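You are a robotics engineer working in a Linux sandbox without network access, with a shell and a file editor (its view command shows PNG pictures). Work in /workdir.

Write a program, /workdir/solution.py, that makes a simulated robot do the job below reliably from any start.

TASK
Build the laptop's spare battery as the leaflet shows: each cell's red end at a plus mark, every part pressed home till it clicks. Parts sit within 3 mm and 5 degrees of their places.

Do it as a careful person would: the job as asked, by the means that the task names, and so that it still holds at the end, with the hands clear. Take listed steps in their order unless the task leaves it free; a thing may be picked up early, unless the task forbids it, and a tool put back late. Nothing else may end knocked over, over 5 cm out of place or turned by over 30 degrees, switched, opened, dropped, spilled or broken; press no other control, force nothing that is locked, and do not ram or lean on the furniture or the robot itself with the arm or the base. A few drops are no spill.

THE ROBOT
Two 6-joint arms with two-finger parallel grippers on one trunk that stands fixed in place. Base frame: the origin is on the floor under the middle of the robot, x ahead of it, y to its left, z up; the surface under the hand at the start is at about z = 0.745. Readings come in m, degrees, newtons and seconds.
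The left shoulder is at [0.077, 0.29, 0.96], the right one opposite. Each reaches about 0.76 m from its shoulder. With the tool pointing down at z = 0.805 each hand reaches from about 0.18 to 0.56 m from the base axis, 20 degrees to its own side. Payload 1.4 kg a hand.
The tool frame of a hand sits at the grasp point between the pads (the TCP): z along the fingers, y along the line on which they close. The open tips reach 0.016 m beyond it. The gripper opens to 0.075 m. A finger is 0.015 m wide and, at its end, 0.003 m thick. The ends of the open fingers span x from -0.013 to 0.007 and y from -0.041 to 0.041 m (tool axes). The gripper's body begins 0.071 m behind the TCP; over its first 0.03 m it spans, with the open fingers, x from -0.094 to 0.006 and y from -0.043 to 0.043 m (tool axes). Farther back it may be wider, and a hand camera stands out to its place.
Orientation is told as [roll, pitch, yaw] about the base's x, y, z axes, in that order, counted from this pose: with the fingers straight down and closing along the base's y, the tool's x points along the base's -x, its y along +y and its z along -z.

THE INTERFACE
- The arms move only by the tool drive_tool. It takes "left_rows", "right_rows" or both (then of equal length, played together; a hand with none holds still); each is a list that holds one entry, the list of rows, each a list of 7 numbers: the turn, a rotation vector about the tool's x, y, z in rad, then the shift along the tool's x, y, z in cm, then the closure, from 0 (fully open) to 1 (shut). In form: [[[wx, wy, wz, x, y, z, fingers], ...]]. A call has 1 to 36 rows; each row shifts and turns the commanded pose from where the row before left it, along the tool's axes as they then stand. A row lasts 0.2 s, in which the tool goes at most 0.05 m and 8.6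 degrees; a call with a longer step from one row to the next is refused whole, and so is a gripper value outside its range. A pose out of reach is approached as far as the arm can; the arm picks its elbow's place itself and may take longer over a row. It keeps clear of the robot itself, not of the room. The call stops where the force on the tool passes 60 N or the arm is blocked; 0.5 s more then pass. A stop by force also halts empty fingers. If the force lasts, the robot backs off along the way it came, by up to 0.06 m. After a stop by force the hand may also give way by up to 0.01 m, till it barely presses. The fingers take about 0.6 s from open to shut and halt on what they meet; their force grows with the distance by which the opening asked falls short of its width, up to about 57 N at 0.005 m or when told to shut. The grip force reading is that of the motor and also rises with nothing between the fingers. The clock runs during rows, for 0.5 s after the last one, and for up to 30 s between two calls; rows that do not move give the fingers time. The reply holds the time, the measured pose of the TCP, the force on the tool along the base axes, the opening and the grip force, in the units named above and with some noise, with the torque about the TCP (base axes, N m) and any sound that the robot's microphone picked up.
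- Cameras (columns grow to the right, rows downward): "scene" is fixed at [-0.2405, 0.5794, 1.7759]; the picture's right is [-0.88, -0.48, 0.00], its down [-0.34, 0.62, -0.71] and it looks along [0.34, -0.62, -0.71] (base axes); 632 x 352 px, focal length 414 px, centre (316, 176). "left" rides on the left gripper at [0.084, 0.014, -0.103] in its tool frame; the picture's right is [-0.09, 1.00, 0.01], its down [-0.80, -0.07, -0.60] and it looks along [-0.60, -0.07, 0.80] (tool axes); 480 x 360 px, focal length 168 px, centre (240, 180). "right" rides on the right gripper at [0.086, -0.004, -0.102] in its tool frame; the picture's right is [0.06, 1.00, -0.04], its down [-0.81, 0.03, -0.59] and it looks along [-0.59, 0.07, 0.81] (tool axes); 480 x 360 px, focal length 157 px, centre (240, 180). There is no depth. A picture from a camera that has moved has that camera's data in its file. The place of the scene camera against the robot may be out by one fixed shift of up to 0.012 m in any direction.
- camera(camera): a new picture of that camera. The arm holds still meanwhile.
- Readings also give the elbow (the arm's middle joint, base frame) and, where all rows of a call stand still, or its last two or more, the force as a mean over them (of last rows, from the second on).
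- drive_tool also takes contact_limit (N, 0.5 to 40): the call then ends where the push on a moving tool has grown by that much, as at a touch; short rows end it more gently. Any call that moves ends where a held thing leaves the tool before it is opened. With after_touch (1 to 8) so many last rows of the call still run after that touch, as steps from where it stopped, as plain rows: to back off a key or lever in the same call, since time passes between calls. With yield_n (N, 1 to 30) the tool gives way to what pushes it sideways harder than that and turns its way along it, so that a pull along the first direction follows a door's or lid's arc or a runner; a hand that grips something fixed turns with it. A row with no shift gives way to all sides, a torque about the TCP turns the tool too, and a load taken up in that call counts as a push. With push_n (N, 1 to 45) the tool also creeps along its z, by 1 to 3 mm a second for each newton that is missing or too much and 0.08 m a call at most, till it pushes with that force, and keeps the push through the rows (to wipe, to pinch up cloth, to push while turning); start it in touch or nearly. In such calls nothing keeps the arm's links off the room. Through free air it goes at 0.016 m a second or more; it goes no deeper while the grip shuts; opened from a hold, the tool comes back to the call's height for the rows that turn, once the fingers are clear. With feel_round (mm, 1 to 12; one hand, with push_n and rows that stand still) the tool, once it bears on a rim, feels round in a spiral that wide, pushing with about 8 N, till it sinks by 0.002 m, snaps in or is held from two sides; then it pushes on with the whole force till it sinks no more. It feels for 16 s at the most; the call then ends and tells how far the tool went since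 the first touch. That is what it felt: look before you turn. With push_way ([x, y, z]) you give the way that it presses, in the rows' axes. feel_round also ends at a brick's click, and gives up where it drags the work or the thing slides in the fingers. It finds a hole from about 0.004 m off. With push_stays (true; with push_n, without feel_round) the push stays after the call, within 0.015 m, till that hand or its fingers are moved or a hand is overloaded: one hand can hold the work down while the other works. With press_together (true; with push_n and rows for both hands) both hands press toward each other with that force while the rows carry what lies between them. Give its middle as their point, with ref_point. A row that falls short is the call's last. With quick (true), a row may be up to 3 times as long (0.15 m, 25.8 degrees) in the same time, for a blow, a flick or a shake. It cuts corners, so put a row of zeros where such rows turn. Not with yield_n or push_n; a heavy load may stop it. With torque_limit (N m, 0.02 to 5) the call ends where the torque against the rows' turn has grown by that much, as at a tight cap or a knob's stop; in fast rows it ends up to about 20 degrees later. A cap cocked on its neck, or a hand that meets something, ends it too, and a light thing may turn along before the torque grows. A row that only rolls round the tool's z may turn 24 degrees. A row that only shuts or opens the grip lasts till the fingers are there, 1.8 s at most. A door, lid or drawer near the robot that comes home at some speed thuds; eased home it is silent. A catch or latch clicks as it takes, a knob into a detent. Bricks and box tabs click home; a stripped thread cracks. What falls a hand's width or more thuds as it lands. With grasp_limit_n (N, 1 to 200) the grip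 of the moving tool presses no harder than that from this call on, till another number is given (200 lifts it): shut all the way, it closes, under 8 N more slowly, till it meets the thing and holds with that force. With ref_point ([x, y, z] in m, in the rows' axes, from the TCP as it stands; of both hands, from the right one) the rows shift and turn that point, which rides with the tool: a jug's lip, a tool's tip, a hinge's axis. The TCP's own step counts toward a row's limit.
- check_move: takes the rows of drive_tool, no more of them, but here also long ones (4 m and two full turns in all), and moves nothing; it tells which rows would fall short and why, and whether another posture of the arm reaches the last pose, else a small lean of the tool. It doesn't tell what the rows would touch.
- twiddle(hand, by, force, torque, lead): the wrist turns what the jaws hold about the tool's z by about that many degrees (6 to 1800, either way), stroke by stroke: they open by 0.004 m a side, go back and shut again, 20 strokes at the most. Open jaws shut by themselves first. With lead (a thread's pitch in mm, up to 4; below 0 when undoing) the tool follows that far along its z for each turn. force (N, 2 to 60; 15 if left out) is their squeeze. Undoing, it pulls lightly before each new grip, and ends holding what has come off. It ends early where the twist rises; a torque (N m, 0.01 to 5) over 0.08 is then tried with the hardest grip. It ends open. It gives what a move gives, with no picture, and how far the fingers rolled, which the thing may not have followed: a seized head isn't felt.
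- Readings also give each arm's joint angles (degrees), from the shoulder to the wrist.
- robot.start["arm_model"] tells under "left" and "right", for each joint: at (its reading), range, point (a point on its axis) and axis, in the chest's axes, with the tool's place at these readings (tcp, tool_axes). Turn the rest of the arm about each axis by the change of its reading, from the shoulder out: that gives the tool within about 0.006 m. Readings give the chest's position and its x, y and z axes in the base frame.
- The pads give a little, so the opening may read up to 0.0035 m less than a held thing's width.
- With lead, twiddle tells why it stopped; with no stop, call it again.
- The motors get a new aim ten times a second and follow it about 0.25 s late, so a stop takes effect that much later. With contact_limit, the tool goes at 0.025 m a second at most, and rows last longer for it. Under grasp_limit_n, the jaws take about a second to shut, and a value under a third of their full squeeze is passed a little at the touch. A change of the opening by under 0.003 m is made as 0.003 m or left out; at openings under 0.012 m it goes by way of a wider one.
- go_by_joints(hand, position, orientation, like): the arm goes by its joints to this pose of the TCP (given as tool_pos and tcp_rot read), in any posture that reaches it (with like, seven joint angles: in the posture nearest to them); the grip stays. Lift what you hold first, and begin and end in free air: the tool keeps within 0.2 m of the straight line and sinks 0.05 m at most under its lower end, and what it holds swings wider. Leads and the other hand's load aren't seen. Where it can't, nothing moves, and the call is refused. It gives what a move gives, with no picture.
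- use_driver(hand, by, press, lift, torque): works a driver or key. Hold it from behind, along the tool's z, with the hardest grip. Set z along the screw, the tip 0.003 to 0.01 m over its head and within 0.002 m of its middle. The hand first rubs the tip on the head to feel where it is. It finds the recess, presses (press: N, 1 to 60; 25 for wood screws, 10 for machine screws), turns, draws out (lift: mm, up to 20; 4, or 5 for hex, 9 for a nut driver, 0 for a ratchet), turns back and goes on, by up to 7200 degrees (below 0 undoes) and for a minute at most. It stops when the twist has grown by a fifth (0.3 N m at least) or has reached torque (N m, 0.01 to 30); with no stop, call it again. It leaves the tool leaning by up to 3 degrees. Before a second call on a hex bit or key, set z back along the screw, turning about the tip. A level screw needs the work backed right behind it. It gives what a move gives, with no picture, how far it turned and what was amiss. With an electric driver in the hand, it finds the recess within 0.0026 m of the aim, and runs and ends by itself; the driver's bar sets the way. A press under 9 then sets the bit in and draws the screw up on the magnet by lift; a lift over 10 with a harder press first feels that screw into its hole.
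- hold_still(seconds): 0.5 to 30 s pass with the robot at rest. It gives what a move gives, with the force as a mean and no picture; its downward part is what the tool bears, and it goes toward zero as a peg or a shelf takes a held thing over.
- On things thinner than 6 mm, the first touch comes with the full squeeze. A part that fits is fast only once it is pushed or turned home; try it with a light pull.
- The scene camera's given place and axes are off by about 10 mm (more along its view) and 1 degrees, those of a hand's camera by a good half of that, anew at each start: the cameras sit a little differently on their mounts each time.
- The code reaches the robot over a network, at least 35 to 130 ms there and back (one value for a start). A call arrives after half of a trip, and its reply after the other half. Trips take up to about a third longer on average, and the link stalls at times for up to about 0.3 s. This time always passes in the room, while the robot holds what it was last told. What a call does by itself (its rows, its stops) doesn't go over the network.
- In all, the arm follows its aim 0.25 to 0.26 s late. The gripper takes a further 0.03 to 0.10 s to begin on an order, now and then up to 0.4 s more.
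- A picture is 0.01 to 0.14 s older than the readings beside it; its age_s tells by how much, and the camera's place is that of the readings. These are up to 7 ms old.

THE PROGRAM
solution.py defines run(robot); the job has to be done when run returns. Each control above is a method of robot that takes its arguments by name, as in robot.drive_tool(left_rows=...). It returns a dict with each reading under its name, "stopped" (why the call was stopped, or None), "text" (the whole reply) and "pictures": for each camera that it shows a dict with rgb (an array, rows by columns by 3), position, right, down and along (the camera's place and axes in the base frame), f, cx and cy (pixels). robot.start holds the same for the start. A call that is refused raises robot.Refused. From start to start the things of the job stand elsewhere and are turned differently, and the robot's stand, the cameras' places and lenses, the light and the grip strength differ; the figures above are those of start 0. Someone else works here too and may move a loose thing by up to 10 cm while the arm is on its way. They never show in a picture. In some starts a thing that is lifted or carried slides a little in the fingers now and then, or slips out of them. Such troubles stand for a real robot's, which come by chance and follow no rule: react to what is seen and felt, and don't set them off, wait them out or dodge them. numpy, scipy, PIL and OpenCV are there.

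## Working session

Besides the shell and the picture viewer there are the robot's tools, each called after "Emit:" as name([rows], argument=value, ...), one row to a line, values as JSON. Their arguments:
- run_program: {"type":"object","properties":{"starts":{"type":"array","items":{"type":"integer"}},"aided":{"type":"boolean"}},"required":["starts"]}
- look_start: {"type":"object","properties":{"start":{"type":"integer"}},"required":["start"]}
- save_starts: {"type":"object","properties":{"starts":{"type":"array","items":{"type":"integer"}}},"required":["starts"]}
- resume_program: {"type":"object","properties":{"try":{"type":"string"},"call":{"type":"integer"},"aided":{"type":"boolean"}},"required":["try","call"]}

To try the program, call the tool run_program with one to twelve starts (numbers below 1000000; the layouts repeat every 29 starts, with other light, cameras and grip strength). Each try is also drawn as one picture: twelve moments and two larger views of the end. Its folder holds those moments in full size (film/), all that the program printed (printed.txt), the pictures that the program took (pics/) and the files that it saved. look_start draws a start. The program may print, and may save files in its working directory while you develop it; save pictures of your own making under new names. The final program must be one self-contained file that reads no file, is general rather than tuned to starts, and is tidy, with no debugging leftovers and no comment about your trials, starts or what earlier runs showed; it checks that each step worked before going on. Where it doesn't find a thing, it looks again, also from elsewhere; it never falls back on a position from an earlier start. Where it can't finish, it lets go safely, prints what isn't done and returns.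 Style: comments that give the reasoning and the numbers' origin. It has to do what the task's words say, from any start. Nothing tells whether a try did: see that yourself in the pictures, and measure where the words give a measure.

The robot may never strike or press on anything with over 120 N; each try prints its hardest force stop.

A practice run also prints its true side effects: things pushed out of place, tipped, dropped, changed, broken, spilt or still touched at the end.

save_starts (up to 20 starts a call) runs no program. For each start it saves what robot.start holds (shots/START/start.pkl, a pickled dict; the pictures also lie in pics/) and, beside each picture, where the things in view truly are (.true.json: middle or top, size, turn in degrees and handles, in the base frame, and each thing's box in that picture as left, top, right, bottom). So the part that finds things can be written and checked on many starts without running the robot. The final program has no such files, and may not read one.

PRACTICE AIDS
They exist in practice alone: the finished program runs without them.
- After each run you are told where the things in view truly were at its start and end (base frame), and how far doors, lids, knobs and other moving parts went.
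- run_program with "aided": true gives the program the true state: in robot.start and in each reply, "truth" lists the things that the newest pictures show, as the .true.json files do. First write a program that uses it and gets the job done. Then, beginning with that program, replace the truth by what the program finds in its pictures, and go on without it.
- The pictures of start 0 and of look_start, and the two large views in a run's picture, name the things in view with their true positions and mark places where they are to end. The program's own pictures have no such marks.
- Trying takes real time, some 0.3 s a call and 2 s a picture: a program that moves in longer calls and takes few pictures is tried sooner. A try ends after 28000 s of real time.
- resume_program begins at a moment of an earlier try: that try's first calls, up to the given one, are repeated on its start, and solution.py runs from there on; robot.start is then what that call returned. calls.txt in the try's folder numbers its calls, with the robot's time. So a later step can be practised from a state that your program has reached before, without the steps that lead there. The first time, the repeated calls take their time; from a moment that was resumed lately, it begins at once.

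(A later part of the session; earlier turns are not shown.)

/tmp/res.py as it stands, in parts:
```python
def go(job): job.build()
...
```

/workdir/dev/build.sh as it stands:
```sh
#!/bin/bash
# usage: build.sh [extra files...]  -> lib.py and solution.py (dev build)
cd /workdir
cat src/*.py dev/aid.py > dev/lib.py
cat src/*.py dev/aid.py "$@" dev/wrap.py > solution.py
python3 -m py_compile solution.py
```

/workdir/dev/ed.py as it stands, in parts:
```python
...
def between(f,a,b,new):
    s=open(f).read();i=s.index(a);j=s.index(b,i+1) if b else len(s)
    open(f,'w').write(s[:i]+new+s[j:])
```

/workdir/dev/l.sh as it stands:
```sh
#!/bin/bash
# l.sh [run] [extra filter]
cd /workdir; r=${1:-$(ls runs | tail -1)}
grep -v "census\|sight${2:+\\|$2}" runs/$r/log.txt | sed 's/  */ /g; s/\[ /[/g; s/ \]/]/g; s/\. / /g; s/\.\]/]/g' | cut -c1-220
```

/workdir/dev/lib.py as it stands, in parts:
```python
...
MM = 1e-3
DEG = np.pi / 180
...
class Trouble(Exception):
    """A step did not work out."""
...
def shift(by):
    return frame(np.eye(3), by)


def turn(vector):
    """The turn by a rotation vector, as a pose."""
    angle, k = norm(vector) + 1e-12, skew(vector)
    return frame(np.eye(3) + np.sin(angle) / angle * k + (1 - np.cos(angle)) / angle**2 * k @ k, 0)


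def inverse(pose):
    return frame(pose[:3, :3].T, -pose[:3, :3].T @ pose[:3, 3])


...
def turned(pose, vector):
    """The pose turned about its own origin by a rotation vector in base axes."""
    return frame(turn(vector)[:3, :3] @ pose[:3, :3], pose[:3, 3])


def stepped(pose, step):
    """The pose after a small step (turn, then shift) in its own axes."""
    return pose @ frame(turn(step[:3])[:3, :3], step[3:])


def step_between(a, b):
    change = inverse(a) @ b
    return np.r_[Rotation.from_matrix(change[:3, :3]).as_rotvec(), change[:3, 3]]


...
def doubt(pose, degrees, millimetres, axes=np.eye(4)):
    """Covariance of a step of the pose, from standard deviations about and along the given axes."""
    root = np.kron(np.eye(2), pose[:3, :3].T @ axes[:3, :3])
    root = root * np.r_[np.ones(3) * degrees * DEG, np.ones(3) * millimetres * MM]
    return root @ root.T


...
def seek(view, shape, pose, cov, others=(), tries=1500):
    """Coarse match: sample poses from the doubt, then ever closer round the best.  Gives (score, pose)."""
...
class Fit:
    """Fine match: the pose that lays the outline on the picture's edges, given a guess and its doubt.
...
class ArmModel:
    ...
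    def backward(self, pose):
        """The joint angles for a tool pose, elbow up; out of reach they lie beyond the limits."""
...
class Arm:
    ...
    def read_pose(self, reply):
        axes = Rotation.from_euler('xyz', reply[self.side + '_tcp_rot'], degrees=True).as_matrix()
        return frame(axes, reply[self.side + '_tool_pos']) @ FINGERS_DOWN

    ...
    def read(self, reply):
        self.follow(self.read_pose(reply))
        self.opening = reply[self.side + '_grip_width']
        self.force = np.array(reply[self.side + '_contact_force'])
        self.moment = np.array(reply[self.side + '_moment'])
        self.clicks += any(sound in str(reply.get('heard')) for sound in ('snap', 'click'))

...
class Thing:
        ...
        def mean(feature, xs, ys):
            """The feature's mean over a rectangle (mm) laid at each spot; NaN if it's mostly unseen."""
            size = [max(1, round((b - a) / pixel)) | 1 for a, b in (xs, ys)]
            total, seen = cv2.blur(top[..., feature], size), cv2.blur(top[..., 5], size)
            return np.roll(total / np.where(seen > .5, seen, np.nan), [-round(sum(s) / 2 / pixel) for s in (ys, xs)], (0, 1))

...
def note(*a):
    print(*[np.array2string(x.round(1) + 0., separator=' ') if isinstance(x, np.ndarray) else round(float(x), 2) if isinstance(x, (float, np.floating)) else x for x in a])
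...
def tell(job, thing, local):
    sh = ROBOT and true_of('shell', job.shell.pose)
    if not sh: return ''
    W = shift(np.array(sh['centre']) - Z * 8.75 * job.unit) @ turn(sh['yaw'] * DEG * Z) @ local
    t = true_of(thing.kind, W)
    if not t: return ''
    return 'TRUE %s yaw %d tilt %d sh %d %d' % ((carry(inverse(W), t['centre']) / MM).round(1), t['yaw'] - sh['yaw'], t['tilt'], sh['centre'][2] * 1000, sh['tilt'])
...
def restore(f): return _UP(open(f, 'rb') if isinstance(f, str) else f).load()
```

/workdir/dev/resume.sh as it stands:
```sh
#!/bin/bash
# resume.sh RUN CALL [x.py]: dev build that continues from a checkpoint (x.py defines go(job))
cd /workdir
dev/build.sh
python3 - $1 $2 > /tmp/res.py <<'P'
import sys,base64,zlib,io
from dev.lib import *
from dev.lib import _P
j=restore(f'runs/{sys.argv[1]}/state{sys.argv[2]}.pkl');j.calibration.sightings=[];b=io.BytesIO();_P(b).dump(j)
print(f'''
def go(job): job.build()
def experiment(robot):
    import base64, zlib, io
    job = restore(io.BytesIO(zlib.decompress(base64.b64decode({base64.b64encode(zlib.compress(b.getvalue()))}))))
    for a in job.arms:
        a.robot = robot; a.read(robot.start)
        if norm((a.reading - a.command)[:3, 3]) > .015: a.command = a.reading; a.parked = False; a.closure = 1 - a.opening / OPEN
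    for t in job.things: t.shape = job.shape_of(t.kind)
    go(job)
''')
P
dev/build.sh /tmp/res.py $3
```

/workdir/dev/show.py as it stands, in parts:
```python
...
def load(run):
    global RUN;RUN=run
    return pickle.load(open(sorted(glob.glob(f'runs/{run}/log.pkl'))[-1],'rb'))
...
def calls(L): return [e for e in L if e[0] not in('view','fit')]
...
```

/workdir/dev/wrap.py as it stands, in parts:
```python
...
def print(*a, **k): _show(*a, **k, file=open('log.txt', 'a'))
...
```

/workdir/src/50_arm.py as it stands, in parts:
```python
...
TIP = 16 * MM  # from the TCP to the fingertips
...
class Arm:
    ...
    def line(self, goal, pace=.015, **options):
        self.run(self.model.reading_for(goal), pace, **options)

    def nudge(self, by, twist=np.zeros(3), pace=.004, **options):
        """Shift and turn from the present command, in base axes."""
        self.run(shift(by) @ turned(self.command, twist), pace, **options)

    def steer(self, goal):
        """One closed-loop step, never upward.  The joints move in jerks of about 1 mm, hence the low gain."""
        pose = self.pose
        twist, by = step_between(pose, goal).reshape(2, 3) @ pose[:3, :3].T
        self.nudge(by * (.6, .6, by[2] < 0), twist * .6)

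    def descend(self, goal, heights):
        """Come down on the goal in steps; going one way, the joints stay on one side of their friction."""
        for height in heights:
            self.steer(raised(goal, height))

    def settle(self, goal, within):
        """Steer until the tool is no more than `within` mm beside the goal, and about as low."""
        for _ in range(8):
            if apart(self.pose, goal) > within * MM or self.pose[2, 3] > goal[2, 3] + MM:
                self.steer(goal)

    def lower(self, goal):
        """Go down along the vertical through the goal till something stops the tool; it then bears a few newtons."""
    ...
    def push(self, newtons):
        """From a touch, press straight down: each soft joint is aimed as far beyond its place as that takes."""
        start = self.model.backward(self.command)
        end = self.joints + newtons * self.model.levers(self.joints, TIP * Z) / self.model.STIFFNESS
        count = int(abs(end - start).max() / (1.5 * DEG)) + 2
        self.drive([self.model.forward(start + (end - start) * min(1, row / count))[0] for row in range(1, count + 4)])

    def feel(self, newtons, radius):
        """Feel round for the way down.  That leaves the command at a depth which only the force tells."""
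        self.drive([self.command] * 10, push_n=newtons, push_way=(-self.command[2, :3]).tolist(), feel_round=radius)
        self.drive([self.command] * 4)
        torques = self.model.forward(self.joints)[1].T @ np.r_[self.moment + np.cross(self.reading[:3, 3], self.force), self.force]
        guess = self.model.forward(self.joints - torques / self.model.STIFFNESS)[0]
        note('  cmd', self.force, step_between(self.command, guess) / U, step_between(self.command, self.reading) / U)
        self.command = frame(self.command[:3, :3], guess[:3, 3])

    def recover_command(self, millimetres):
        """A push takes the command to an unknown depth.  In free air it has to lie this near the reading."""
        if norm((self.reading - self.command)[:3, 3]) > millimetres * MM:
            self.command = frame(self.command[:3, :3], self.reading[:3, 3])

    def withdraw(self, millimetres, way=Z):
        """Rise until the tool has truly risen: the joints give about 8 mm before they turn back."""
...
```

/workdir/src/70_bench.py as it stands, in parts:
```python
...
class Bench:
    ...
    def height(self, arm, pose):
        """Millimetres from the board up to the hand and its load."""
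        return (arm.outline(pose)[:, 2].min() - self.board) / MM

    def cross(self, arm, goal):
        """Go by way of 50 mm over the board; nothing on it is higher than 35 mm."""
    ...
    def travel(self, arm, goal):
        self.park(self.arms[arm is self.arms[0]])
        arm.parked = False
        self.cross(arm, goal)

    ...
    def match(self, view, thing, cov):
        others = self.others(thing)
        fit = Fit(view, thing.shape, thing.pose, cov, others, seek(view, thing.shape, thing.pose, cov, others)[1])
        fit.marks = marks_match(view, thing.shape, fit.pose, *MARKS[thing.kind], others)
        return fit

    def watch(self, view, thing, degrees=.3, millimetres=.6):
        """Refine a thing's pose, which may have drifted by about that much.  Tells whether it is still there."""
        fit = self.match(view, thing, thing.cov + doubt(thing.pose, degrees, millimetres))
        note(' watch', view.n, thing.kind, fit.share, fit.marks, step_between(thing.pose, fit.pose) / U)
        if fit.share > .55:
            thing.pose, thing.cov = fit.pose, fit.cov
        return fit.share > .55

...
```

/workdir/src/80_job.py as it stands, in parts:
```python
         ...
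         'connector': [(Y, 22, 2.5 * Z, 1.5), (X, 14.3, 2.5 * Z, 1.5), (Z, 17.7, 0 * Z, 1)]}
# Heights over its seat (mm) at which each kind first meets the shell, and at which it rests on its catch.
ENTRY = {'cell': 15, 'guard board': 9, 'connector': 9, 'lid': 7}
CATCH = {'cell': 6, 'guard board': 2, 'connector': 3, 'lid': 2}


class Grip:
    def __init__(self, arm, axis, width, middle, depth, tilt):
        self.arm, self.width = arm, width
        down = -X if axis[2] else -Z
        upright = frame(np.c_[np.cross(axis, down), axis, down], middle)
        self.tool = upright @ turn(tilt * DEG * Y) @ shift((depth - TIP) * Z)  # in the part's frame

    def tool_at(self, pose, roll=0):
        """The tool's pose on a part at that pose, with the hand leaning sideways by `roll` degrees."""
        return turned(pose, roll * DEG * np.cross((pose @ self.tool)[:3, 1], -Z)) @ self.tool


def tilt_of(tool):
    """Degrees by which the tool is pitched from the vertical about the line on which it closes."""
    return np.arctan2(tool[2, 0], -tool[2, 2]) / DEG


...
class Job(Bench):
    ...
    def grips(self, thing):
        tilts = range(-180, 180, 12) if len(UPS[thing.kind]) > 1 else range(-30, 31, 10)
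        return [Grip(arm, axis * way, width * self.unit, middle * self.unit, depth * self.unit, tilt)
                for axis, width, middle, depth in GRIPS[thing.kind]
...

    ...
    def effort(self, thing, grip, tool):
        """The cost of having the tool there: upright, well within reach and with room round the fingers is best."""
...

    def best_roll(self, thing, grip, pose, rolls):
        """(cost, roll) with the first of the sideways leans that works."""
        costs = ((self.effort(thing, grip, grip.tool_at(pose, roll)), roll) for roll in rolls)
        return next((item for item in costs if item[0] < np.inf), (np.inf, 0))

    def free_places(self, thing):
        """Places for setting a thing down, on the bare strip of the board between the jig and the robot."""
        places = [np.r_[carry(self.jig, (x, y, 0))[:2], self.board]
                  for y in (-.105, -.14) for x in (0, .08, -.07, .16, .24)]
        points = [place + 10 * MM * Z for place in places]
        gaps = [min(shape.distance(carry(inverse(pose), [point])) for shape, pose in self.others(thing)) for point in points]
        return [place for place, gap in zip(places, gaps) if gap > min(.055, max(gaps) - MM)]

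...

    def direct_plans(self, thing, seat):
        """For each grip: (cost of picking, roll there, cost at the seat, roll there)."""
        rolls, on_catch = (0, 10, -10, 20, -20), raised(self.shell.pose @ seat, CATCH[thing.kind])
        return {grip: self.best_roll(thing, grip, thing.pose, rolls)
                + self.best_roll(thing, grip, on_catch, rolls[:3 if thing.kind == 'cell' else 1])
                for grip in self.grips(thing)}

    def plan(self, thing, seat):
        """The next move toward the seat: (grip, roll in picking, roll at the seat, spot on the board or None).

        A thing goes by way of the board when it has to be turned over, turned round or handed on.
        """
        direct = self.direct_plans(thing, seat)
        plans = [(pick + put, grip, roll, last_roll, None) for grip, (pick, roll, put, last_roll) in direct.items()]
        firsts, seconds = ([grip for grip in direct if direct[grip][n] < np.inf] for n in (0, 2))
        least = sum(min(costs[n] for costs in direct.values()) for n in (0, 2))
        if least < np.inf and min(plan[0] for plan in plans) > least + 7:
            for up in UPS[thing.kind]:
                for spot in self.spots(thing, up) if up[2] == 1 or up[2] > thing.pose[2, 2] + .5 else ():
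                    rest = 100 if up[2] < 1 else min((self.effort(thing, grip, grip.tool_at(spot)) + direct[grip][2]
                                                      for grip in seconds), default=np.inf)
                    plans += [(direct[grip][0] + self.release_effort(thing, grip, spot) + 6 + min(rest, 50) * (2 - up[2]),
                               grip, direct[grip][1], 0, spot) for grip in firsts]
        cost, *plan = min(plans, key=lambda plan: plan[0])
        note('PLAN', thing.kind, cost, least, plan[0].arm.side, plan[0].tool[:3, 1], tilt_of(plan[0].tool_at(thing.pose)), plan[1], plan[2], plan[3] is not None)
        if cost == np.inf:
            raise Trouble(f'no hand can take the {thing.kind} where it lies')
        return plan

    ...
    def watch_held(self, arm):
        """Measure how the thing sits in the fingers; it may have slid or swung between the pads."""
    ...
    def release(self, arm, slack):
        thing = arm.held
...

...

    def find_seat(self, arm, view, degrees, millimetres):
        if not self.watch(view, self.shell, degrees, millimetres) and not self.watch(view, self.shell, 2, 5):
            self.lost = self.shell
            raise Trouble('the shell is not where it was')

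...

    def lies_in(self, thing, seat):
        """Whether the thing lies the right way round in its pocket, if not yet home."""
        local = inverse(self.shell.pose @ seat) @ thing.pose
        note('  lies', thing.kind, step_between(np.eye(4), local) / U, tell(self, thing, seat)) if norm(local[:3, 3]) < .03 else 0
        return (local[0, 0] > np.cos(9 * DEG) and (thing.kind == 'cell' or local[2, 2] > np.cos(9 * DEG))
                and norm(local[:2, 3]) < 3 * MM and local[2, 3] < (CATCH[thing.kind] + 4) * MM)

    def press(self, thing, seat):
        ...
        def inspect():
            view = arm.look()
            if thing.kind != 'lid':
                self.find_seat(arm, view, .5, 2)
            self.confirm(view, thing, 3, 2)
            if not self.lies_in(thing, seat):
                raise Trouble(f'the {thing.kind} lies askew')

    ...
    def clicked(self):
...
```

```bash
cd /workdir && cat > dev/jf.py <<'E'
from dev.show import *
run=sys.argv[1];L=load(run);C=calls(L);job=restore(f'runs/{run}/state0.pkl')
cmd={a.side:a.command for a in job.arms};A={a.side:a for a in job.arms};last={};D=[]
for n,e in enumerate(C):
    if e[0]!='drive_tool': continue
    k=list(e[1]);s=k[0][:-5];rows=np.array(e[1][k[0]][0]);a=A[s]
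    for r in rows: cmd[s]=stepped(cmd[s],r[:6]*(1,1,1,.01,.01,.01))
    qc=a.model.backward(cmd[s])/DEG;P=a.read_pose(e[2]);q=a.model.backward(P)/DEG
    if s in last and int(sys.argv[2])<=n<=int(sys.argv[3]):
        print(n,len(rows),'dcmd',(qc-last[s][0]).round(1),'dq',(q-last[s][1]).round(2),'lag',(qc-q).round(2),((cmd[s]-last[s][2])[:3,3]/MM).round(1),((P-last[s][3])[:3,3]/MM).round(1))
    last[s]=qc,q,cmd[s],P
E
python3 -m dev.jf 022_start1 1 32 | sed 's/  */ /g; s/\[ /[/g; s/ \]/]/g'
```

```text
3 17 dcmd [16.4 43.6 -27.4 -16.3 -0. 108.2] dq [15.67 42.63 -26.59 -16.68 -0.24 107.49] lag [0.33 0.54 -0.74 0.39 -0.01 0.33] [232.9 -96.1 -178.2] [230.1 -92.4 -175.6]
5 6 dcmd [0.6 1.5 2. -3.6 0.9 0.7] dq [0.43 1.85 0.99 -3.03 0.37 0.23] lag [0.46 0.23 0.29 -0.19 0.56 0.8] [1.2 -1.9 -21.9] [3.2 -1.9 -19.6]
6 4 dcmd [0.3 0.7 1.4 -2.1 0.7 0.5] dq [0.39 0.23 2.23 -2.62 0.69 0.88] lag [0.4 0.75 -0.51 0.3 0.55 0.46] [-0.5 -0.9 -12.6] [-0.9 -1.6 -11.9]
8 3 dcmd [0.1 0.9 0.3 -1.1 0.6 0.1] dq [0.18 1.18 -0.04 -0.85 0.57 0.07] lag [0.35 0.44 -0.17 0.1 0.55 0.46] [-0.2 0.6 -8.8] [0.1 0.2 -9.8]
9 2 dcmd [0. 0.5 0.6 -1.1 0.2 0.] dq [0.03 0.76 0.19 -0.82 0.33 0.03] lag [0.36 0.16 0.22 -0.2 0.41 0.44] [-0.1 0.2 -6.4] [-0.2 0.7 -7.2]
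10 1 dcmd [0. 0.1 0.5 -0.8 -0. -0.] dq [0.11 0.11 0.27 -0.62 0.16 0.11] lag [0.28 0.18 0.46 -0.37 0.25 0.33] [-0. -0.2 -3.3] [0.8 -0.3 -2.2]
11 1 dcmd [-0. 0.1 0.3 -0.4 -0.1 -0.1] dq [-0.06 -0.08 0.71 -0.63 -0. -0.06] lag [0.3 0.35 0.1 -0.17 0.15 0.33] [-0.5 -0. -2.1] [-1.2 0.3 -2.3]
12 4 dcmd [0. 0. 0. 0. 0. 0.] dq [-0. 0.2 0.15 -0.26 0.02 0.1] lag [0.31 0.14 -0.06 0.09 0.13 0.23] [0. 0. 0.] [-0.4 0. -2.3]
13 6 dcmd [-0. -3.6 -3.6 7.3 0. -0.] dq [0.13 -2.7 -3.82 7.54 0. 0.14] lag [0.18 -0.81 0.12 -0.16 0.13 0.09] [0. 0. 45.] [-2.4 -1.6 38.2]
14 1 dcmd [0. -0.4 -0.8 1.2 0. 0.] dq [0. -0.64 -0.46 0.89 0.06 0.] lag [0.18 -0.6 -0.21 0.17 0.07 0.09] [0. 0. 6.9] [0.3 0.2 7.1]
16 1 dcmd [-0. -0.4 -1. 1.4 0. -0.] dq [-0.04 -0.47 -0.91 1.5 -0.08 -0.04] lag [0.22 -0.56 -0.26 0.08 0.15 0.13] [-0. 0. 7.7] [-0.5 0. 7.8]
17 29 dcmd [41.9 8.7 -14.7 6. -2.7 -143.3] dq [41.91 8.28 -14.6 5.73 -2.67 -143.02] lag [0.2 -0.11 -0.37 0.37 0.12 -0.13] [-33. -273.3 -8.9] [-30.4 -272.7 -6.1]
18 2 dcmd [0.2 0.2 1. -1.2 0.1 -0.1] dq [0.09 0.25 -0.04 -0.3 0.04 -0.11] lag [0.31 -0.2 0.63 -0.54 0.15 -0.11] [-0.3 -1.5 -5.7] [0.5 -1. -2.]
20 4 dcmd [0.1 0.3 2.6 -3. -0.2 -0.2] dq [0.13 -0.1 3.2 -3.55 -0.01 -0.06] lag [0.24 0.25 -0. -0.03 -0.05 -0.26] [-0.6 -0.9 -14.4] [-0.3 -1.1 -13.3]
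21 3 dcmd [-0. 0.4 1.2 -1.5 -0.2 -0.2] dq [-0.11 0.07 1.58 -1.59 -0.36 -0.21] lag [0.33 0.56 -0.41 0.08 0.11 -0.28] [-0.6 -0.1 -8.4] [-1. 0.5 -7.7]
23 2 dcmd [-0.1 0.4 0.4 -0.8 -0.3 -0.2] dq [0.08 0.48 0.13 -0.6 -0.23 -0.33] lag [0.11 0.46 -0.11 -0.16 0.02 -0.13] [0.4 0.1 -5.4] [0. -1.4 -4.8]
24 1 dcmd [-0.1 -0.1 0.3 -0.3 -0.1 -0.] dq [-0.12 -0.15 0.95 -0.67 0.05 -0.13] lag [0.1 0.55 -0.77 0.18 -0.16 -0.03] [0.4 0.7 -0.9] [-0.7 1.8 -2.8]
25 1 dcmd [-0.1 0.1 -0.2 -0. -0.2 0.] dq [-0.08 -0.13 0.7 -0.79 -0.01 -0.07] lag [0.04 0.77 -1.67 0.93 -0.32 0.09] [1.1 0.2 0.] [0.5 0.5 -2.]
26 1 dcmd [-0.1 0.3 -0.5 0.2 -0.2 0.1] dq [-0.19 0.45 -1.34 0.72 -0.36 -0.09] lag [0.1 0.57 -0.86 0.44 -0.11 0.27] [1. 0.2 0.] [2.3 -0.6 1.7]
27 1 dcmd [-0. -0.1 0.2 -0.1 0.1 0.1] dq [0.07 -0.09 -0. -0.14 -0.01 0.08] lag [-0. 0.55 -0.63 0.51 -0.04 0.33] [-0.4 0.6 0.] [0.4 -1. 0.7]
28 1 dcmd [-0. -0.1 0.2 0.1 0.1 0.1] dq [-0.08 0.26 -0.36 0.63 -0.03 0.19] lag [0.05 0.21 -0.09 -0.03 0.05 0.23] [-0.8 0.9 0.] [-1.3 1.4 -0.5]
29 1 dcmd [-0. -0.2 0.4 -0.3 0.1 -0.] dq [0.01 -0.04 0.11 -0.06 -0. -0.09] lag [0.02 0.04 0.22 -0.3 0.13 0.3] [0.1 0.4 0.] [-0.1 0. -0.1]
30 1 dcmd [-0. -0.2 0.4 -0.3 0.1 0.] dq [0.23 -0.13 0.74 -0.72 0.27 0.23] lag [-0.23 -0.01 -0.16 0.12 -0.06 0.1] [0.2 0.4 0.] [-0.9 -0.9 -2.]
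31 1 dcmd [-0. 0.2 0.3 -0.5 -0.1 -0.1] dq [-0.16 0.25 0.04 -0.2 -0.04 0.03] lag [-0.09 -0.07 0.09 -0.22 -0.1 -0.04] [0.2 -0.1 -3.] [0.4 1.2 -2.3]
32 1 dcmd [-0. 0.2 0.4 -0.6 -0.1 -0.1] dq [-0.01 0.14 0.05 -0.05 0.05 -0.01] lag [-0.1 -0.05 0.42 -0.8 -0.2 -0.15] [0.3 -0.1 -3.] [-0.3 0.4 -1.3]
```

```bash
cd /workdir && for f in dev/x?.py dev/e?.py; do echo "## $f"; head -c 700 $f; echo; done | cut -c1-170 | head -150
```

```text
## dev/x1.py
def experiment(robot):
    job = Job(robot); job.survey(); from_truth(job)
    for arm in job.arms[::-1]:
        arm.set_opening(0)
        g = lambda: job.shell.pose @ shift(np.array([-20 * arm.sign, 0, 11]) * MM * job.scale + TIP * Z) @ turn((90 - 70 * arm.sign) * DEG * Z) @ FINGERS_DOWN
        job.travel(arm, raised(g(), 25)); arm.descend(g(), (14, 9)); job.watch(arm.look(), job.shell, .5, 1.5); arm.descend(g(), (5,))
        for i in range(9):
            arm.nudge(-Z * .0015, rest=2); print('(%.1f %.1f)' % ((arm.pose[2, 3] - g()[2, 3]) / MM, eval(ROBOT.last[arm.side + '_mean force'].__str__())[2]), end=' ')
        print(); arm.nudge(Z * .04, pace=.01)
    cells = [t for t in job.thin
## dev/x2.py
def experiment(robot):
    job = Job(robot); job.survey(); from_truth(job)
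    cells = [t for t in job.things if t.kind == 'cell']
    K = {t.kind: t for t in job.things}
    for kind, seat, hs, offs in (('cell', (*cell_bays()[0], 11.5), (17, 13.5, 11), [(x, 0) for x in (0, .6, -.6, 1.2, -1.2)]),
                                 ('guard board', (95.8, 0, 13), (13, 10, 7, 4, 2), [(0, 0), (1, 0), (-1, 0), (0, 1), (0, -1), (0, 0)]),
                                 ('lid', (0, 0, 14), (14, 11, 8, 5, 3), [(0, 0), (1, 0), (-1, 0), (0, 1), (0, -1), (0, 0)])):
      try:
        local = shift(np.array(seat) * MM * job.scale)
        for c in cells if kind == 'cell' else [K[kind]]:
            grip,
## dev/x3.py
def experiment(robot):
    job = Job(robot); arm = job.arms[0]
    goal = shift([.42, .02, .86]) @ turn(-90 * DEG * Z) @ FINGERS_DOWN
    job.travel(arm, goal); home = arm.command.copy()
    R = turn(heading(goal[:3, 3] - arm.model.base) * Z)[:3, :3]
    def seq(name, steps, **k):
        arm.run(raised(home, 25), .01); arm.run(home, .004); out = []
        for by, rows, rest in steps:
            c = arm.command
            arm.drive([shift(R @ np.array(by) * MM * min(1, (i + 1) / rows)) @ c for i in range(rows + rest)], **k)
            out.append((arm.reading - arm.command)[:3, 3] @ R / MM)
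        print(name); print(np.array(out).T.round(1))
    seq('still', [((0, 0, 0), 1, 0)] * 8)
    
## dev/x4.py
def experiment(robot):
    job = Job(robot); job.survey(); note(checkpoint(job)); T = []
    def touch(arm, xy, z0):
        yaw = heading(np.r_[xy, 0] - arm.model.base)
        g = shift([*xy, z0 + TIP]) @ turn(yaw * Z) @ FINGERS_DOWN
        if job.room(arm, g) < 0: return
        arm.set_opening(.008); job.travel(arm, raised(g, 25)); arm.descend(g, (14, 9)); out = []
        for i in range(14):
            arm.nudge(-1.5 * MM * Z); out.append(((arm.pose[2, 3] - TIP) / MM, arm.force[2]))
            if arm.force[2] > 5: break
        note('touch', arm.side, np.array(xy) * 1e3, z0 / MM, *np.array(out[-7:])); T.append((arm.side, xy, out)); arm.withdraw(30); arm.set_opening(.075)
    for arm 
## dev/x5.py
def experiment(robot):
    job = Job(robot); arm = job.arms[1]; R = np.random.default_rng(0); out = []
    job.travel(arm, shift([.32, -.3, .86]) @ FINGERS_DOWN)
    while len(out) < 500:
        p = R.uniform((.12, -.52, .77), (.27, .05, .93))
        if R.random() < .5: p[2] = R.uniform(.77, .84)
        pose = shift(p) @ turn((heading(p - arm.model.base) + R.uniform(-115, 115) * DEG) * Z) @ turn(R.uniform(-1, 1, 3) * (20, 35, 0) * DEG) @ FINGERS_DOWN
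        if arm.model.margin(pose) < 2 or arm.outline(pose)[:, 0].min() < .08: continue
        row = [*(step_between(arm.command, pose) * (1, 1, 1, 100, 100, 100)).tolist(), 0]
        r = robot.r.check_move(right_rows=[[row]]); out.append((p
## dev/x6.py
def go(job):
    arm = job.arms[0]; seat = job.seats()[0][1]
    thing = Thing('cell', job.shape_of('cell'), job.shell.pose @ seat)
    v = arm.look(); job.watch(v, job.shell, 2, 5); thing.pose = job.shell.pose @ seat; job.watch(v, thing, 4, 3); job.lies_in(thing, seat)
    grip = Grip(arm, Y, .006, thing.shape.high[2] * Z + .022 * X, 0, 0); g = grip.tool_at(job.shell.pose @ seat)
    job.travel(arm, raised(g, 28)); arm.set_opening(.006); arm.descend(g, (16, 12)); arm.settle(raised(g, 11), 1); arm.lower(g)
    note('  low', arm.force, arm.moment * 100, step_between(g, arm.pose) / U, tell(job, thing, seat))
    for n in (8, 16, 26, 36):
        arm.push(n); note('  press', n, arm.force, arm.m
## dev/e1.py
def run(robot):
    try: main(robot)
    finally: dump()
def main(robot):
    LOG.append(('start','','',None,None,robot.start))
    L=Arm(robot,'left');R=Arm(robot,'right')
    print(robot.start['truth'])
    tr=robot.start['truth']
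    T={t['name']:t for t in (tr['things'] if isinstance(tr,dict) and 'things' in tr else tr)}
    L.go([0.3,0.3,1.0],rpy(0,0,0))
    lf=np.array(T['battery leaflet']['centre'])
    r=R.go([0.5,lf[1],1.05],rpy(0,-50,0)); print(r['text']); print(r.keys())
    r=R.pic('leaf'); print(r['text']); print(r.keys())
    for z,x in((1.04,0.66),(0.95,0.61)):
        for dy in (-0.15,-0.05,0.05,0.15):
            R.go([x,lf[1]+dy,z],rpy(0,-60,0)); R.pic('leaf')
    R.go([0.4
## dev/e2.py
def run(robot):
    try: main(robot)
    finally: dump()
def main(robot):
    LOG.append(('start','','',None,None,robot.start))
    L=Arm(robot,'left');R=Arm(robot,'right')
    T={t['name']:t for t in robot.start['truth']}
    def go(A,*a,**k):
        r=A.go(*a,**k)
        ex=[l for l in r['text'].split('\n') if 'reach' in l or 'short' in l]
        if ex: print('   ',ex); A.cp=A.p.copy();A.cR=A.R.copy()
    go(L,[0.3,0.35,1.0],rpy(0,0,0))
    lf=np.array(T['battery leaflet']['centre'])
    for z,x,dys in((0.975,0.675,(-0.15,-0.05,0.04)),(0.85,0.632,(-0.1,0.05,0.1))):
        for dy in dys:
            go(R,[x-dy*0.087,lf[1]+dy,z],rpy(0,-75,15)); R.pic('leaf')
        go(R,[0.58,lf[1],z],r
## dev/e3.py
def run(robot):
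    try: main(robot)
    finally: dump()
def main(robot):
    LOG.append(('start','','',None,None,robot.start))
    L=Arm(robot,'left');R=Arm(robot,'right')
    T={t['name']:t for t in robot.start['truth']}
    rng=np.random.default_rng(1)
    def go(A,*a,**k):
        r=A.go(*a,**k)
        ex=[l for l in r['text'].split('\n') if 'reach' in l or 'short' in l]
        if ex: print('   ',ex); A.cp=A.p.copy();A.cR=A.R.copy()
    go(L,[0.3,0.42,1.0],rpy(0,0,0))
    c=np.array(T['battery shell']['centre'])
    go(R,c+[0.15,-0.05,0.27],rpy(0,-45,0)); R.pic('leaf')
    for A,s in ((R,-1),(L,1)):
        last=0
        go(A,[0.38,0.2*s,0.92],rpy(0,0,0))
        for i in range(30):
 
## dev/e4.py
def run(robot):
    try: main(robot)
    finally: dump()
def main(robot):
    LOG.append(('start','','',None,None,robot.start))
    L=Arm(robot,'left');R=Arm(robot,'right')
    def go(A,*a,**k):
        r=A.go(*a,**k)
        ex=[l for l in r['text'].split('\n') if 'reach' in l or 'short' in l]
        if ex: print('   ',ex); A.cp=A.p.copy();A.cR=A.R.copy()
    go(R,[0.40,-0.15,0.85],rpy(70,0,0))
    go(L,[0.40,0.0,0.92],rpy(0,0,-90))
    for a,g in ((0,0),(0,1),(45,1),(90,1),(90,0),(45,0),(-45,0),(-90,0)):
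        go(R,[0.40,0.085,0.90],rpy(90,0,0)@rotv([0,0,np.radians(a)]),g=g,still=3) if 0 else None
    go(L,[0.40,0.1,1.0],rpy(0,0,0))
    go(L,[0.49,0.05,0.96],rpy(0,-20,0))
    for a,g in
## dev/e5.py
def run(robot):
    try: main(robot)
```

```bash
cd /workdir && tail -n +12 dev/x3.py; f=$(grep -l "^still" runs/*/printed.txt runs/*/log.txt 2>/dev/null| head -1); echo $f; cat $f | head -60
```

```text
        print(name); print(np.array(out).T.round(1))
    seq('still', [((0, 0, 0), 1, 0)] * 8)
    seq('tiny .01', [((0, 0, -.01), 1, 0)] * 12)
    seq('z .3', [((0, 0, -.3), 1, 0)] * 16)
    seq('z 1', [((0, 0, -1), 1, 0)] * 16)
    seq('z 3', [((0, 0, -3), 1, 0)] * 12)
    seq('z 3 rest', [((0, 0, -3), 1, 3)] * 12)
    seq('z 3 slow', [((0, 0, -3), 8, 0)] * 12)
    seq('z 3 contact', [((0, 0, -3), 2, 0)] * 12, contact_limit=30)
    seq('z 3 yield', [((0, 0, -3), 2, 0)] * 12, yield_n=30)
    seq('y .3', [((0, .3, 0), 1, 0)] * 16 + [((0, -.3, 0), 1, 0)] * 16)
    seq('x .3', [((.3, 0, 0), 1, 0)] * 16 + [((-.3, 0, 0), 1, 0)] * 16)
runs/015_start0/log.txt
still
[[-0.9 -0.9 -0.9 -0.9 -0.9 -0.9 -0.9 -0.9]
 [ 1.3  1.3  1.3  1.3  1.3  1.3  1.3  1.3]
 [-1.  -1.  -1.  -1.  -1.  -1.  -1.  -1. ]]
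tiny .01
[[-1.6 -1.6 -1.6 -1.6 -1.6 -1.6 -1.6 -1.6 -1.6 -1.6 -1.6 -1.6]
 [ 0.9  0.9  0.9  0.9  0.9  0.9  0.9  0.9  0.9  0.9  0.9  0.9]
 [-1.3 -1.3 -1.3 -1.3 -1.3 -1.3 -1.3 -1.3 -1.3 -1.3 -1.2 -1.2]]
z .3
[[ 0.5  0.4  0.4 -0.7 -0.8 -0.9 -0.8 -0.6 -0.4 -0.5 -0.5 -0.5 -0.2 -0.2 -0.9 -0.9]
 [ 0.9  0.9  0.9  0.9  1.   1.3  1.2  1.4  0.9  1.   1.   1.   0.6  0.6  1.3  1.3]
 [ 0.3  0.6  0.9 -1.6 -1.3 -1.  -0.7 -0.8 -0.9 -0.6 -0.3  0.  -0.8 -0.4 -0.8 -0.6]]
z 1
[[-0.3 -0.  -1.  -0.6 -0.3 -0.  -1.2 -1.  -0.7 -0.4 -0.6 -0.5 -1.7 -1.9 -1.9 -2. ]
 [ 0.7  1.1  1.1  0.8  0.7  1.1  0.7  0.7  0.3  0.7  0.9  0.3  0.7  2.3  0.7  0.7]
 [-0.1 -1.2 -2.3 -2.  -1.   0.2 -2.  -1.2 -1.7 -0.7 -0.6 -0.2 -1.3 -2.5 -1.6 -0.4]]
z 3
[[ 0.3 -1.1 -0.3  0.2  0.  -0.5  1.1  1.  -0.4  1.2 -0.6  0.3]
 [ 2.   0.5 -0.   0.5  0.5  0.6  0.4  0.9  0.1 -0.   0.   0.7]
 [-0.2 -1.3  0.   0.8  1.5  0.8  2.2  2.4  0.8  2.7  0.6  1.9]]
z 3 rest
[[ 0.1  0.2  0.8  0.7  0.7  0.3  0.5 -0.3  0.   0.   0.9  0.5]
 [ 0.8  0.3  0.7  0.3  0.5  0.5  0.4  0.7  0.5  0.4  0.   0.1]
 [-0.2  1.   1.7  1.9  1.1  1.4  2.4  0.3  1.3  1.1  3.   2.8]]
z 3 slow
[[-1.  -0.3 -0.1 -0.7 -0.9  0.1 -0.7 -0.3  1.   1.  -0.6  0.5]
 [ 0.6  0.5  0.2  0.4  0.4  0.3  0.7  0.4  0.2  0.   0.6  0. ]
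 [-3.3 -1.6 -1.9 -2.7 -2.7 -0.3 -1.5  0.9 -0.4 -0.4 -2.3 -0.5]]
z 3 contact
[[ 0.1 -0.2  0.7  0.6  0.7  0.6 -0.2 -0.   1.   0.4  0.1  0.3]
 [ 0.2 -0.2  0.3  0.1 -0.7 -0.1  0.1 -0.1  1.2  0.2  1.3 -0.2]
 [-3.9 -2.7 -1.8 -2.1 -2.1 -1.6 -2.1 -1.6 -1.3 -1.  -0.6 -1.8]]
z 3 yield
[[-0.4  0.3 -1.  -0.3  0.1  0.2  0.4 -0.1  0.8  0.3  0.5 -0.6]
 [ 0.3  0.1  0.6  0.5  0.2  0.3  0.3  0.2  0.   0.1  0.6  1.1]
 [-5.5 -3.4 -4.4 -3.8 -2.6 -2.4 -1.7 -2.3 -0.8 -0.6 -1.8 -2.9]]
y .3
[[-1.8 -1.6 -1.5 -2.  -1.4 -1.4 -1.4 -1.4 -1.5 -1.5 -0.1  0.4  0.4  0.2  0.2  0.2  0.2  0.6 -0.1 -0.1 -0.1  0.1  0.1  0.1  0.1  0.  -0.1 -0.  -0.  -0.  -0.  -1.3]
 [ 0.6 -0.5 -0.4 -0.4 -0.1 -0.4 -0.7 -1.  -1.  -1.3 -1.7 -1.6 -1.9 -2.2 -2.5 -2.4 -2.2 -1.8 -1.8 -1.4 -1.  -1.  -0.7 -0.4 -0.1 -0.3  0.   0.   0.2  0.5  0.8 -0. ]
 [-6.1 -6.6 -6.5 -6.7 -6.5 -6.5 -6.5 -6.5 -6.6 -6.5 -5.2 -4.8 -4.8 -4.8 -4.8 -5.5 -5.3 -5.2 -6.  -6.1 -6.1 -5.7 -5.6 -5.6 -5.6 -5.8 -5.8 -5.8 -5.8 -5.8 -5.8 -6.8]]
x .3
[[-1.3 -1.6 -1.3 -1.6 -1.9 -2.2 -1.  -0.4 -0.6 -0.7  0.4  0.4  0.1 -0.2 -0.4 -0.5 -0.2  0.1  0.4  1.   1.3 -0.2  0.1  0.4 -0.3 -0.  -1.3 -1.3 -1.1 -0.8 -0.5 -0.9]
 [ 0.3  0.3  0.9  0.4  0.3  0.3 -0.1 -0.  -0.   0.1 -0.   0.   0.   0.  -0.7 -0.1 -0.1 -0.1 -0.1 -0.3 -0.3  0.   0.   0.   0.3  0.3  0.1  0.3  0.3  0.3  0.3  0.4]
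 [-4.4 -4.4 -4.6 -4.7 -4.7 -4.7 -4.4 -4.8 -4.7 -3.9 -3.5 -3.3 -3.3 -3.3 -3.4 -3.4 -3.4 -3.4 -3.4 -3.5 -3.5 -4.9 -5.  -5.  -6.3 -6.3 -8.1 -8.  -8.  -8.  -8.  -7.6]]
cpu 0
```

```bash
cd /workdir && python3 - <<'E'
from dev.ed import *
between('src/50_arm.py','    def feel(self','    def recover_command','')
sub('src/70_bench.py',"""        fit = Fit(view, thing.shape, thing.pose, cov, others, seek(view, thing.shape, thing.pose, cov, others)[1])
""","""        firsts = thing.pose, seek(view, thing.shape, thing.pose, cov, others)[1]
        fit = max((Fit(view, thing.shape, thing.pose, cov, others, first) for first in firsts), key=lambda fit: fit.share)
""")
between('src/80_job.py','    def find_seat(','    def lies_in(','''    def find_seat(self, view, millimetres):
        """Follow the shell, which slides about in its jig but keeps its height."""
        shell = self.shell
        shell.cov = shell.cov + doubt(shell.pose, (.2, .2, millimetres / 3), (millimetres, millimetres, .5))
        if not self.watch(view, shell, 0, 0) and not self.watch(view, shell, 2, 5):
            self.lost = shell
            raise Trouble('the shell is not where it was')

    def insert(self, arm, seat, roll):
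        """Tuck the held thing in: dip one corner, draw that against the walls, then lay it level and let go."""
        def goal(height, along=0, leaning=0):
            pose = self.shell.pose @ seat @ shift((way * along + Z * height) * MM + foot)
            pose = turned(pose, roll * DEG * np.cross(arm.grip.tool_at(pose)[:3, 1], -Z))
            return pose @ turn(np.cross(Z, way * dips) * leaning * DEG) @ shift(-foot) @ inverse(arm.hold)

        def offset():
            return step_between(self.shell.pose @ seat, arm.pose @ arm.hold)

        thing = arm.held
        rim, catch, dips = POCKETS[thing.kind]
        foot = Z * thing.shape.low[2] * (thing.kind != 'cell')
        drops = abs(np.array(dips)) * DEG * thing.shape.high / MM
        dipped, clear = rim + abs(drops[0] - drops[1]), rim + drops.sum() + 7
        way = np.array([-1, thing.kind != 'cell', 0])
        aside = -self.shell.pose[:3, 1] * (.075 if thing.kind == 'lid' else 0)  # from right above, the lid hides the shell
        for attempt in range(6):
            self.travel(arm, shift(aside) @ goal(clear + 16, -2, 1))
            self.find_seat(self.watch_held(arm), 2.5)
            if thing.kind == 'lid':
                arm.line(goal(clear + 16, -2, 1))
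            arm.descend(goal(clear, -2, 1), (9, 3))
            view = self.watch_held(arm)
            if thing.kind != 'lid':
                self.find_seat(view, .6)
            arm.settle(goal(clear, -2, 1), .8)
            note('  over', offset() / U, tell(self, thing, seat))
            arm.descend(goal(dipped, -2, 1), (6, 3, 1, 1))
            note('  dip', dipped, offset() / U, arm.force, tell(self, thing, seat))
            for _ in range(6):
                arm.steer(goal(dipped + 1, 2.5, 1))
            note('  drawn', offset() / U, arm.force, tell(self, thing, seat))
            arm.lower(goal(catch, 2.5, 1))
            note('  low', offset() / U, arm.force, tell(self, thing, seat))
            arm.level(goal(0))
            arm.push(5)
            note('  level', offset() / U, arm.force, tell(self, thing, seat))
            if thing.kind != 'cell':
                for newtons in (15, 25, 35):
                    if not self.clicked():
                        arm.push(newtons)
                        note('  p', newtons, offset() / U, arm.force, tell(self, thing, seat))
                if self.clicked():
                    break
            elif offset()[5] < (catch + 3) * MM:
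                break
            arm.withdraw(16)
        else:
            raise Trouble(f'the {thing.kind} did not go into its pocket')
        self.release(arm, 5)

''')
sub('src/80_job.py',"self.find_seat(arm, view, .5, 2)","self.find_seat(view, 2.5)",
"ENTRY = {'cell': 15, 'guard board': 9, 'connector': 9, 'lid': 7}\n","POCKETS = {'cell': (13.5, 6, (7, 0, 0)), 'guard board': (5.3, 2, (12, 5, 0)), 'connector': (8.5, 3, (0, 9, 0)), 'lid': (5.7, 2, (-1, -4, 0))}\n")
sub('src/50_arm.py',"    def recover_command","""    def level(self, goal):
        \"\"\"Turn about the fingertips to the goal's axes, bearing down as before.\"\"\"
        for _ in range(2):
            twist = self.pose[:3, :3] @ step_between(self.pose, goal)[:3]
            self.nudge(-np.cross(twist, TIP * self.pose[:3, 2]), twist, pace=.0005)

    def recover_command""")
E
dev/resume.sh 023_start1 55
```

```text
(no output)
```

Emit:
resume_program(try="023_start1", call=483, aided=true)

```text
start 1: the program ran to its end; ended at 762 s after 59 calls; force stops 0; side effects: bp guard is still touched; picture: runs/025_start1/film.png
truly, at the start (base frame, m): battery cell middle [0.375, 0.365, 0.758], turned 42.0 degrees; battery cell middle [0.419, 0.338, 0.758], turned 85.0 degrees; battery cell middle [0.535, 0.363, 0.758], turned 91.0 degrees; battery cell middle [0.381, 0.187, 0.758], turned -43.0 degrees; battery cell middle [0.452, 0.171, 0.758], turned -53.0 degrees; battery cell middle [0.498, 0.258, 0.758], turned -5.0 degrees; guard board middle [0.306, -0.281, 0.757], turned 109.0 degrees; battery connector middle [0.414, -0.219, 0.756], turned -144.0 degrees; battery lid middle [0.499, -0.262, 0.758], turned 78.0 degrees; water bottle middle [0.039, 0.697,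 0.951], turned 43.0 degrees; lid middle [0.039, 0.697, 1.054], turned 43.0 degrees; teal battery work board middle [0.446, 0.007, 0.746], turned -94.0 degrees; battery shell middle [0.485, 0.005, 0.758], turned -94.0 degrees
truly, at the end (base frame, m): battery cell middle [0.481, 0.087, 0.761], turned -93.0 degrees; battery cell middle [0.5, 0.022, 0.761], turned -94.0 degrees; battery cell middle [0.504, 0.086, 0.761], turned -94.0 degrees; battery cell middle [0.496, -0.043, 0.761], turned -94.0 degrees; battery cell middle [0.473, -0.041, 0.761], turned -94.0 degrees; battery cell middle [0.477, 0.023, 0.761], turned -94.0 degrees; guard board middle [0.471, -0.101, 0.789], turned -92.0 degrees; battery connector middle [0.415, -0.218, 0.756], turned -141.0 degrees; battery lid middle [0.499, -0.262, 0.758], turned 78.0 degrees; battery shell middle [0.487, 0.005, 0.758], turned -94.0 degrees; teal battery work board middle [0.446, 0.007, 0.746], turned -94.0 degrees; battery leaflet middle [0.783, -0.101, 0.872], turned -111.0 degrees; lid middle [0.039, 0.697, 1.054], turned 43.0 degrees; water bottle middle [0.039, 0.697, 0.951], turned 43.0 degrees
^^^^^^^^^^^^^^^^^^^^^
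  File "solution.py", line 753, in swing
    self.drive([on_arc(share, pull) for share in np.cumsum(speeds) / speeds.sum()])
    ~~~~~~~~~~^^^^^^^^^^^^^^^^^^^^^^^^^^^^^^^^^^^^^^^^^^^^^^^^^^^^^^^^^^^^^^^^^^^^^
  File "solution.py", line 654, in drive
    raise Trouble(reply['stopped'] or f'the {self.side} arm could not reach')
<run_path>.Trouble: the right arm could not reach
```

```bash
cd /workdir && dev/l.sh "" " held\|  z " | head -90
```

```text
===== guard board call 0 t 671
 identify 5 guard board [16.2 9 9 8] [0 0 1] [295.7 -285.2 756.9]
 identify 10 guard board [32.3 16.5 16.4 15.8] [0 0 1] [296 -284.2 757.4]
PLAN guard board 3.57 3.51 right [0 -1 0] -1.33 0 0 False
 watch 15 guard board 0.83 0.68 [-0.2 0.4 0.2 -0.2 0.8 0.3]
 watch 18 guard board 0.85 0.71 [-0.2 0.3 0.1 0.3 -0.1 0.3]
 grip 18.0 18.25 [-0.1 0 -0.3 0.6 -0.2 1]
 [27] ['right hand out of reach, approached as far as the arm can: row 1 (row 1: joint 4 at its end (1 is at the shoulder); short by 0.003 m and 1.0 degrees)']
TROUBLE the right arm could not reach
PLAN guard board 3.29 3.23 right [0 -1 0] 0.0 0 0 False
 watch 48 guard board 0.9 0.76 [-0.1 -0.1 0.6 0.1 0.7 0.4]
 watch 51 guard board 0.83 0.76 [0 0 -0.1 0.1 0.7 0.6]
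 grip 17.6 18.25 [0.1 0.1 0 0.5 0.8 -0.1]
 [59] ['right hand out of reach, approached as far as the arm can: row 8 (row 8: joint 4 at its end (1 is at the shoulder); short by 0.005 m and 1.0 degrees)']
TROUBLE the right arm could not reach
Traceback (most recent call last):
 File "solution.py", line 1562, in run
 try: _run(ROBOT)
 ~~~~^^^^^^^
 File "solution.py", line 1530, in experiment
 go(job)
 ~~^^^^^
 File "solution.py", line 1522, in go
 def go(job): job.build()
 ~~~~~~~~~^^
 File "solution.py", line 1480, in build
 self.install(kind, seat)
 ~~~~~~~~~~~~^^^^^^^^^^^^
 File "solution.py", line 1469, in install
 if self.advance(kind, seat):
 ~~~~~~~~~~~~^^^^^^^^^^^^
 File "solution.py", line 1456, in advance
 self.insert(grip.arm, seat, last_roll)
 ~~~~~~~~~~~^^^^^^^^^^^^^^^^^^^^^^^^^^^
 File "solution.py", line 1339, in insert
 self.travel(arm, shift(aside) @ goal(clear + 16, -2, 1))
 ~~~~~~~~~~~^^^^^^^^^^^^^^^^^^^^^^^^^^^^^^^^^^^^^^^^^^^^^
 File "solution.py", line 946, in travel
 self.cross(arm, goal)
 ~~~~~~~~~~^^^^^^^^^^^
 File "solution.py", line 934, in cross
 arm.swing(raised(goal, sink), lambda pose: self.room(arm, pose))
 ~~~~~~~~~^^^^^^^^^^^^^^^^^^^^^^^^^^^^^^^^^^^^^^^^^^^^^^^^^^^^^^^
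 File "solution.py", line 753, in swing
 self.drive([on_arc(share, pull) for share in np.cumsum(speeds) / speeds.sum()])
 ~~~~~~~~~~^^^^^^^^^^^^^^^^^^^^^^^^^^^^^^^^^^^^^^^^^^^^^^^^^^^^^^^^^^^^^^^^^^^^^
 File "solution.py", line 654, in drive
 raise Trouble(reply['stopped'] or f'the {self.side} arm could not reach')
<run_path>.Trouble: the right arm could not reach

cpu 8
```

```bash
cd /workdir && python3 - <<'E'
from dev.ed import *
f='src/80_job.py'
between(f,'# Heights over its seat','class Grip','''# Heights over its seat (mm) at which each kind rests on the shell's rim and on its catch, and the
# degrees by which it is dipped lengthwise and crosswise.  The lid goes round the rim, not into it.
POCKETS = {'cell': (13.5, 6, (7, 0, 0)), 'guard board': (5.3, 2, (12, 5, 0)),
           'connector': (8.5, 3, (0, 9, 0)), 'lid': (5.7, 2, (-1, -4, 0))}
CATCH = {kind: catch for kind, (_, catch, _) in POCKETS.items()}


''')
sub(f,'def tilt_of(tool):','''class Tuck:
    """A way into a pocket: one corner is dipped in and drawn against the walls, which lines the part up."""

    def __init__(self, thing, seat, way, roll):
        rim, self.catch, dips = POCKETS[thing.kind]
        drops = np.abs(dips) * DEG * thing.shape.high / MM
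        self.dipped, self.clear = rim + abs(drops[0] - drops[1]), rim + drops.sum()
        self.seat, self.way, self.roll = seat, np.array(way), turn(roll * DEG * X)
        self.lean, self.foot = np.cross(Z, self.way * dips) * DEG, Z * thing.shape.low[2]

    def pose(self, height, along=0, leaning=1):
        """The part's pose in the shell's frame: `height` mm over its seat and `along` mm beyond the walls."""
        foot = shift((self.way * along + Z * height) * MM + self.foot)
        return self.seat @ foot @ turn(self.lean * leaning) @ shift(-self.foot) @ self.roll


def tilt_of(tool):''')
between(f,'    def direct_plans','    def plan(','''    def best_tuck(self, thing, grip, seat):
        """(cost, tuck).  Tabs and an open end let board and connector be drawn only toward the cells."""
        ways = {'cell': (X, -X), 'lid': (X + Y, X - Y, Y - X, -X - Y)}.get(thing.kind, (Y - X, -X - Y))
        for roll in (0, 10, -10) if thing.kind == 'cell' else (0,):
            costs = {tuck: np.mean([self.effort(thing, grip, self.shell.pose @ tuck.pose(tuck.catch, 0, leaning) @ grip.tool)
                                    for leaning in (0, 1)])
                     for tuck in [Tuck(thing, seat, way, roll) for way in ways]}
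            if min(costs.values()) < np.inf:
                break
        return min(costs.values()), min(costs, key=costs.get)

    def direct_plans(self, thing, seat):
        """For each grip: (cost of picking, roll there, cost at the seat, tuck there)."""
        return {grip: self.best_roll(thing, grip) + self.best_tuck(thing, grip, seat) for grip in self.grips(thing)}

''')
between(f,'    def best_roll','    def free_places','''    def best_roll(self, thing, grip):
        """(cost, roll) of picking, with the least sideways lean that works."""
        costs = ((self.effort(thing, grip, grip.tool_at(thing.pose, roll)), roll) for roll in (0, 10, -10, 20, -20))
        return next((item for item in costs if item[0] < np.inf), (np.inf, 0))

''')
s=open(f).read().replace('last_roll','tuck').replace('roll at the seat, spot','tuck, spot');open(f,'w').write(s)
between(f,'    def insert(','            arm.push(5)','''    def insert(self, arm, tuck):
        """Tuck the held thing in, lay it level and let go."""
        def goal(*place):
            return self.shell.pose @ tuck.pose(*place) @ inverse(arm.hold)

        def offset():
            return step_between(self.shell.pose @ seat, arm.pose @ arm.hold)

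        thing, seat, catch = arm.held, tuck.seat, tuck.catch
        aside = -self.shell.pose[:3, 1] * (.075 if thing.kind == 'lid' else 0)  # from right above, the lid hides the shell
        for attempt in range(6):
            self.travel(arm, shift(aside) @ goal(tuck.clear + 23, -2))
            self.find_seat(self.watch_held(arm), 2.5)
            if thing.kind == 'lid':
                arm.line(goal(tuck.clear + 23, -2))
            arm.descend(goal(tuck.clear, -2), (16, 10))
            view = self.watch_held(arm)
            if thing.kind != 'lid':
                self.find_seat(view, .6)
            arm.settle(goal(tuck.clear + 5, -2), .8)
            note('  over', tuck.way, offset() / U, tell(self, thing, seat))
            arm.descend(goal(tuck.dipped, -2), (6, 3, 1, 1))
            note('  dip', tuck.dipped, offset() / U, arm.force, tell(self, thing, seat))
            arm.descend(goal(tuck.dipped, 2.5), (1,) * 6)
            note('  drawn', offset() / U, arm.force, tell(self, thing, seat))
            arm.lower(goal(catch, 2.5))
            note('  low', offset() / U, arm.force, tell(self, thing, seat))
            arm.level(goal(0, 0, 0))
''')
E
dev/resume.sh 023_start1 55
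```

```text
(no output)
```

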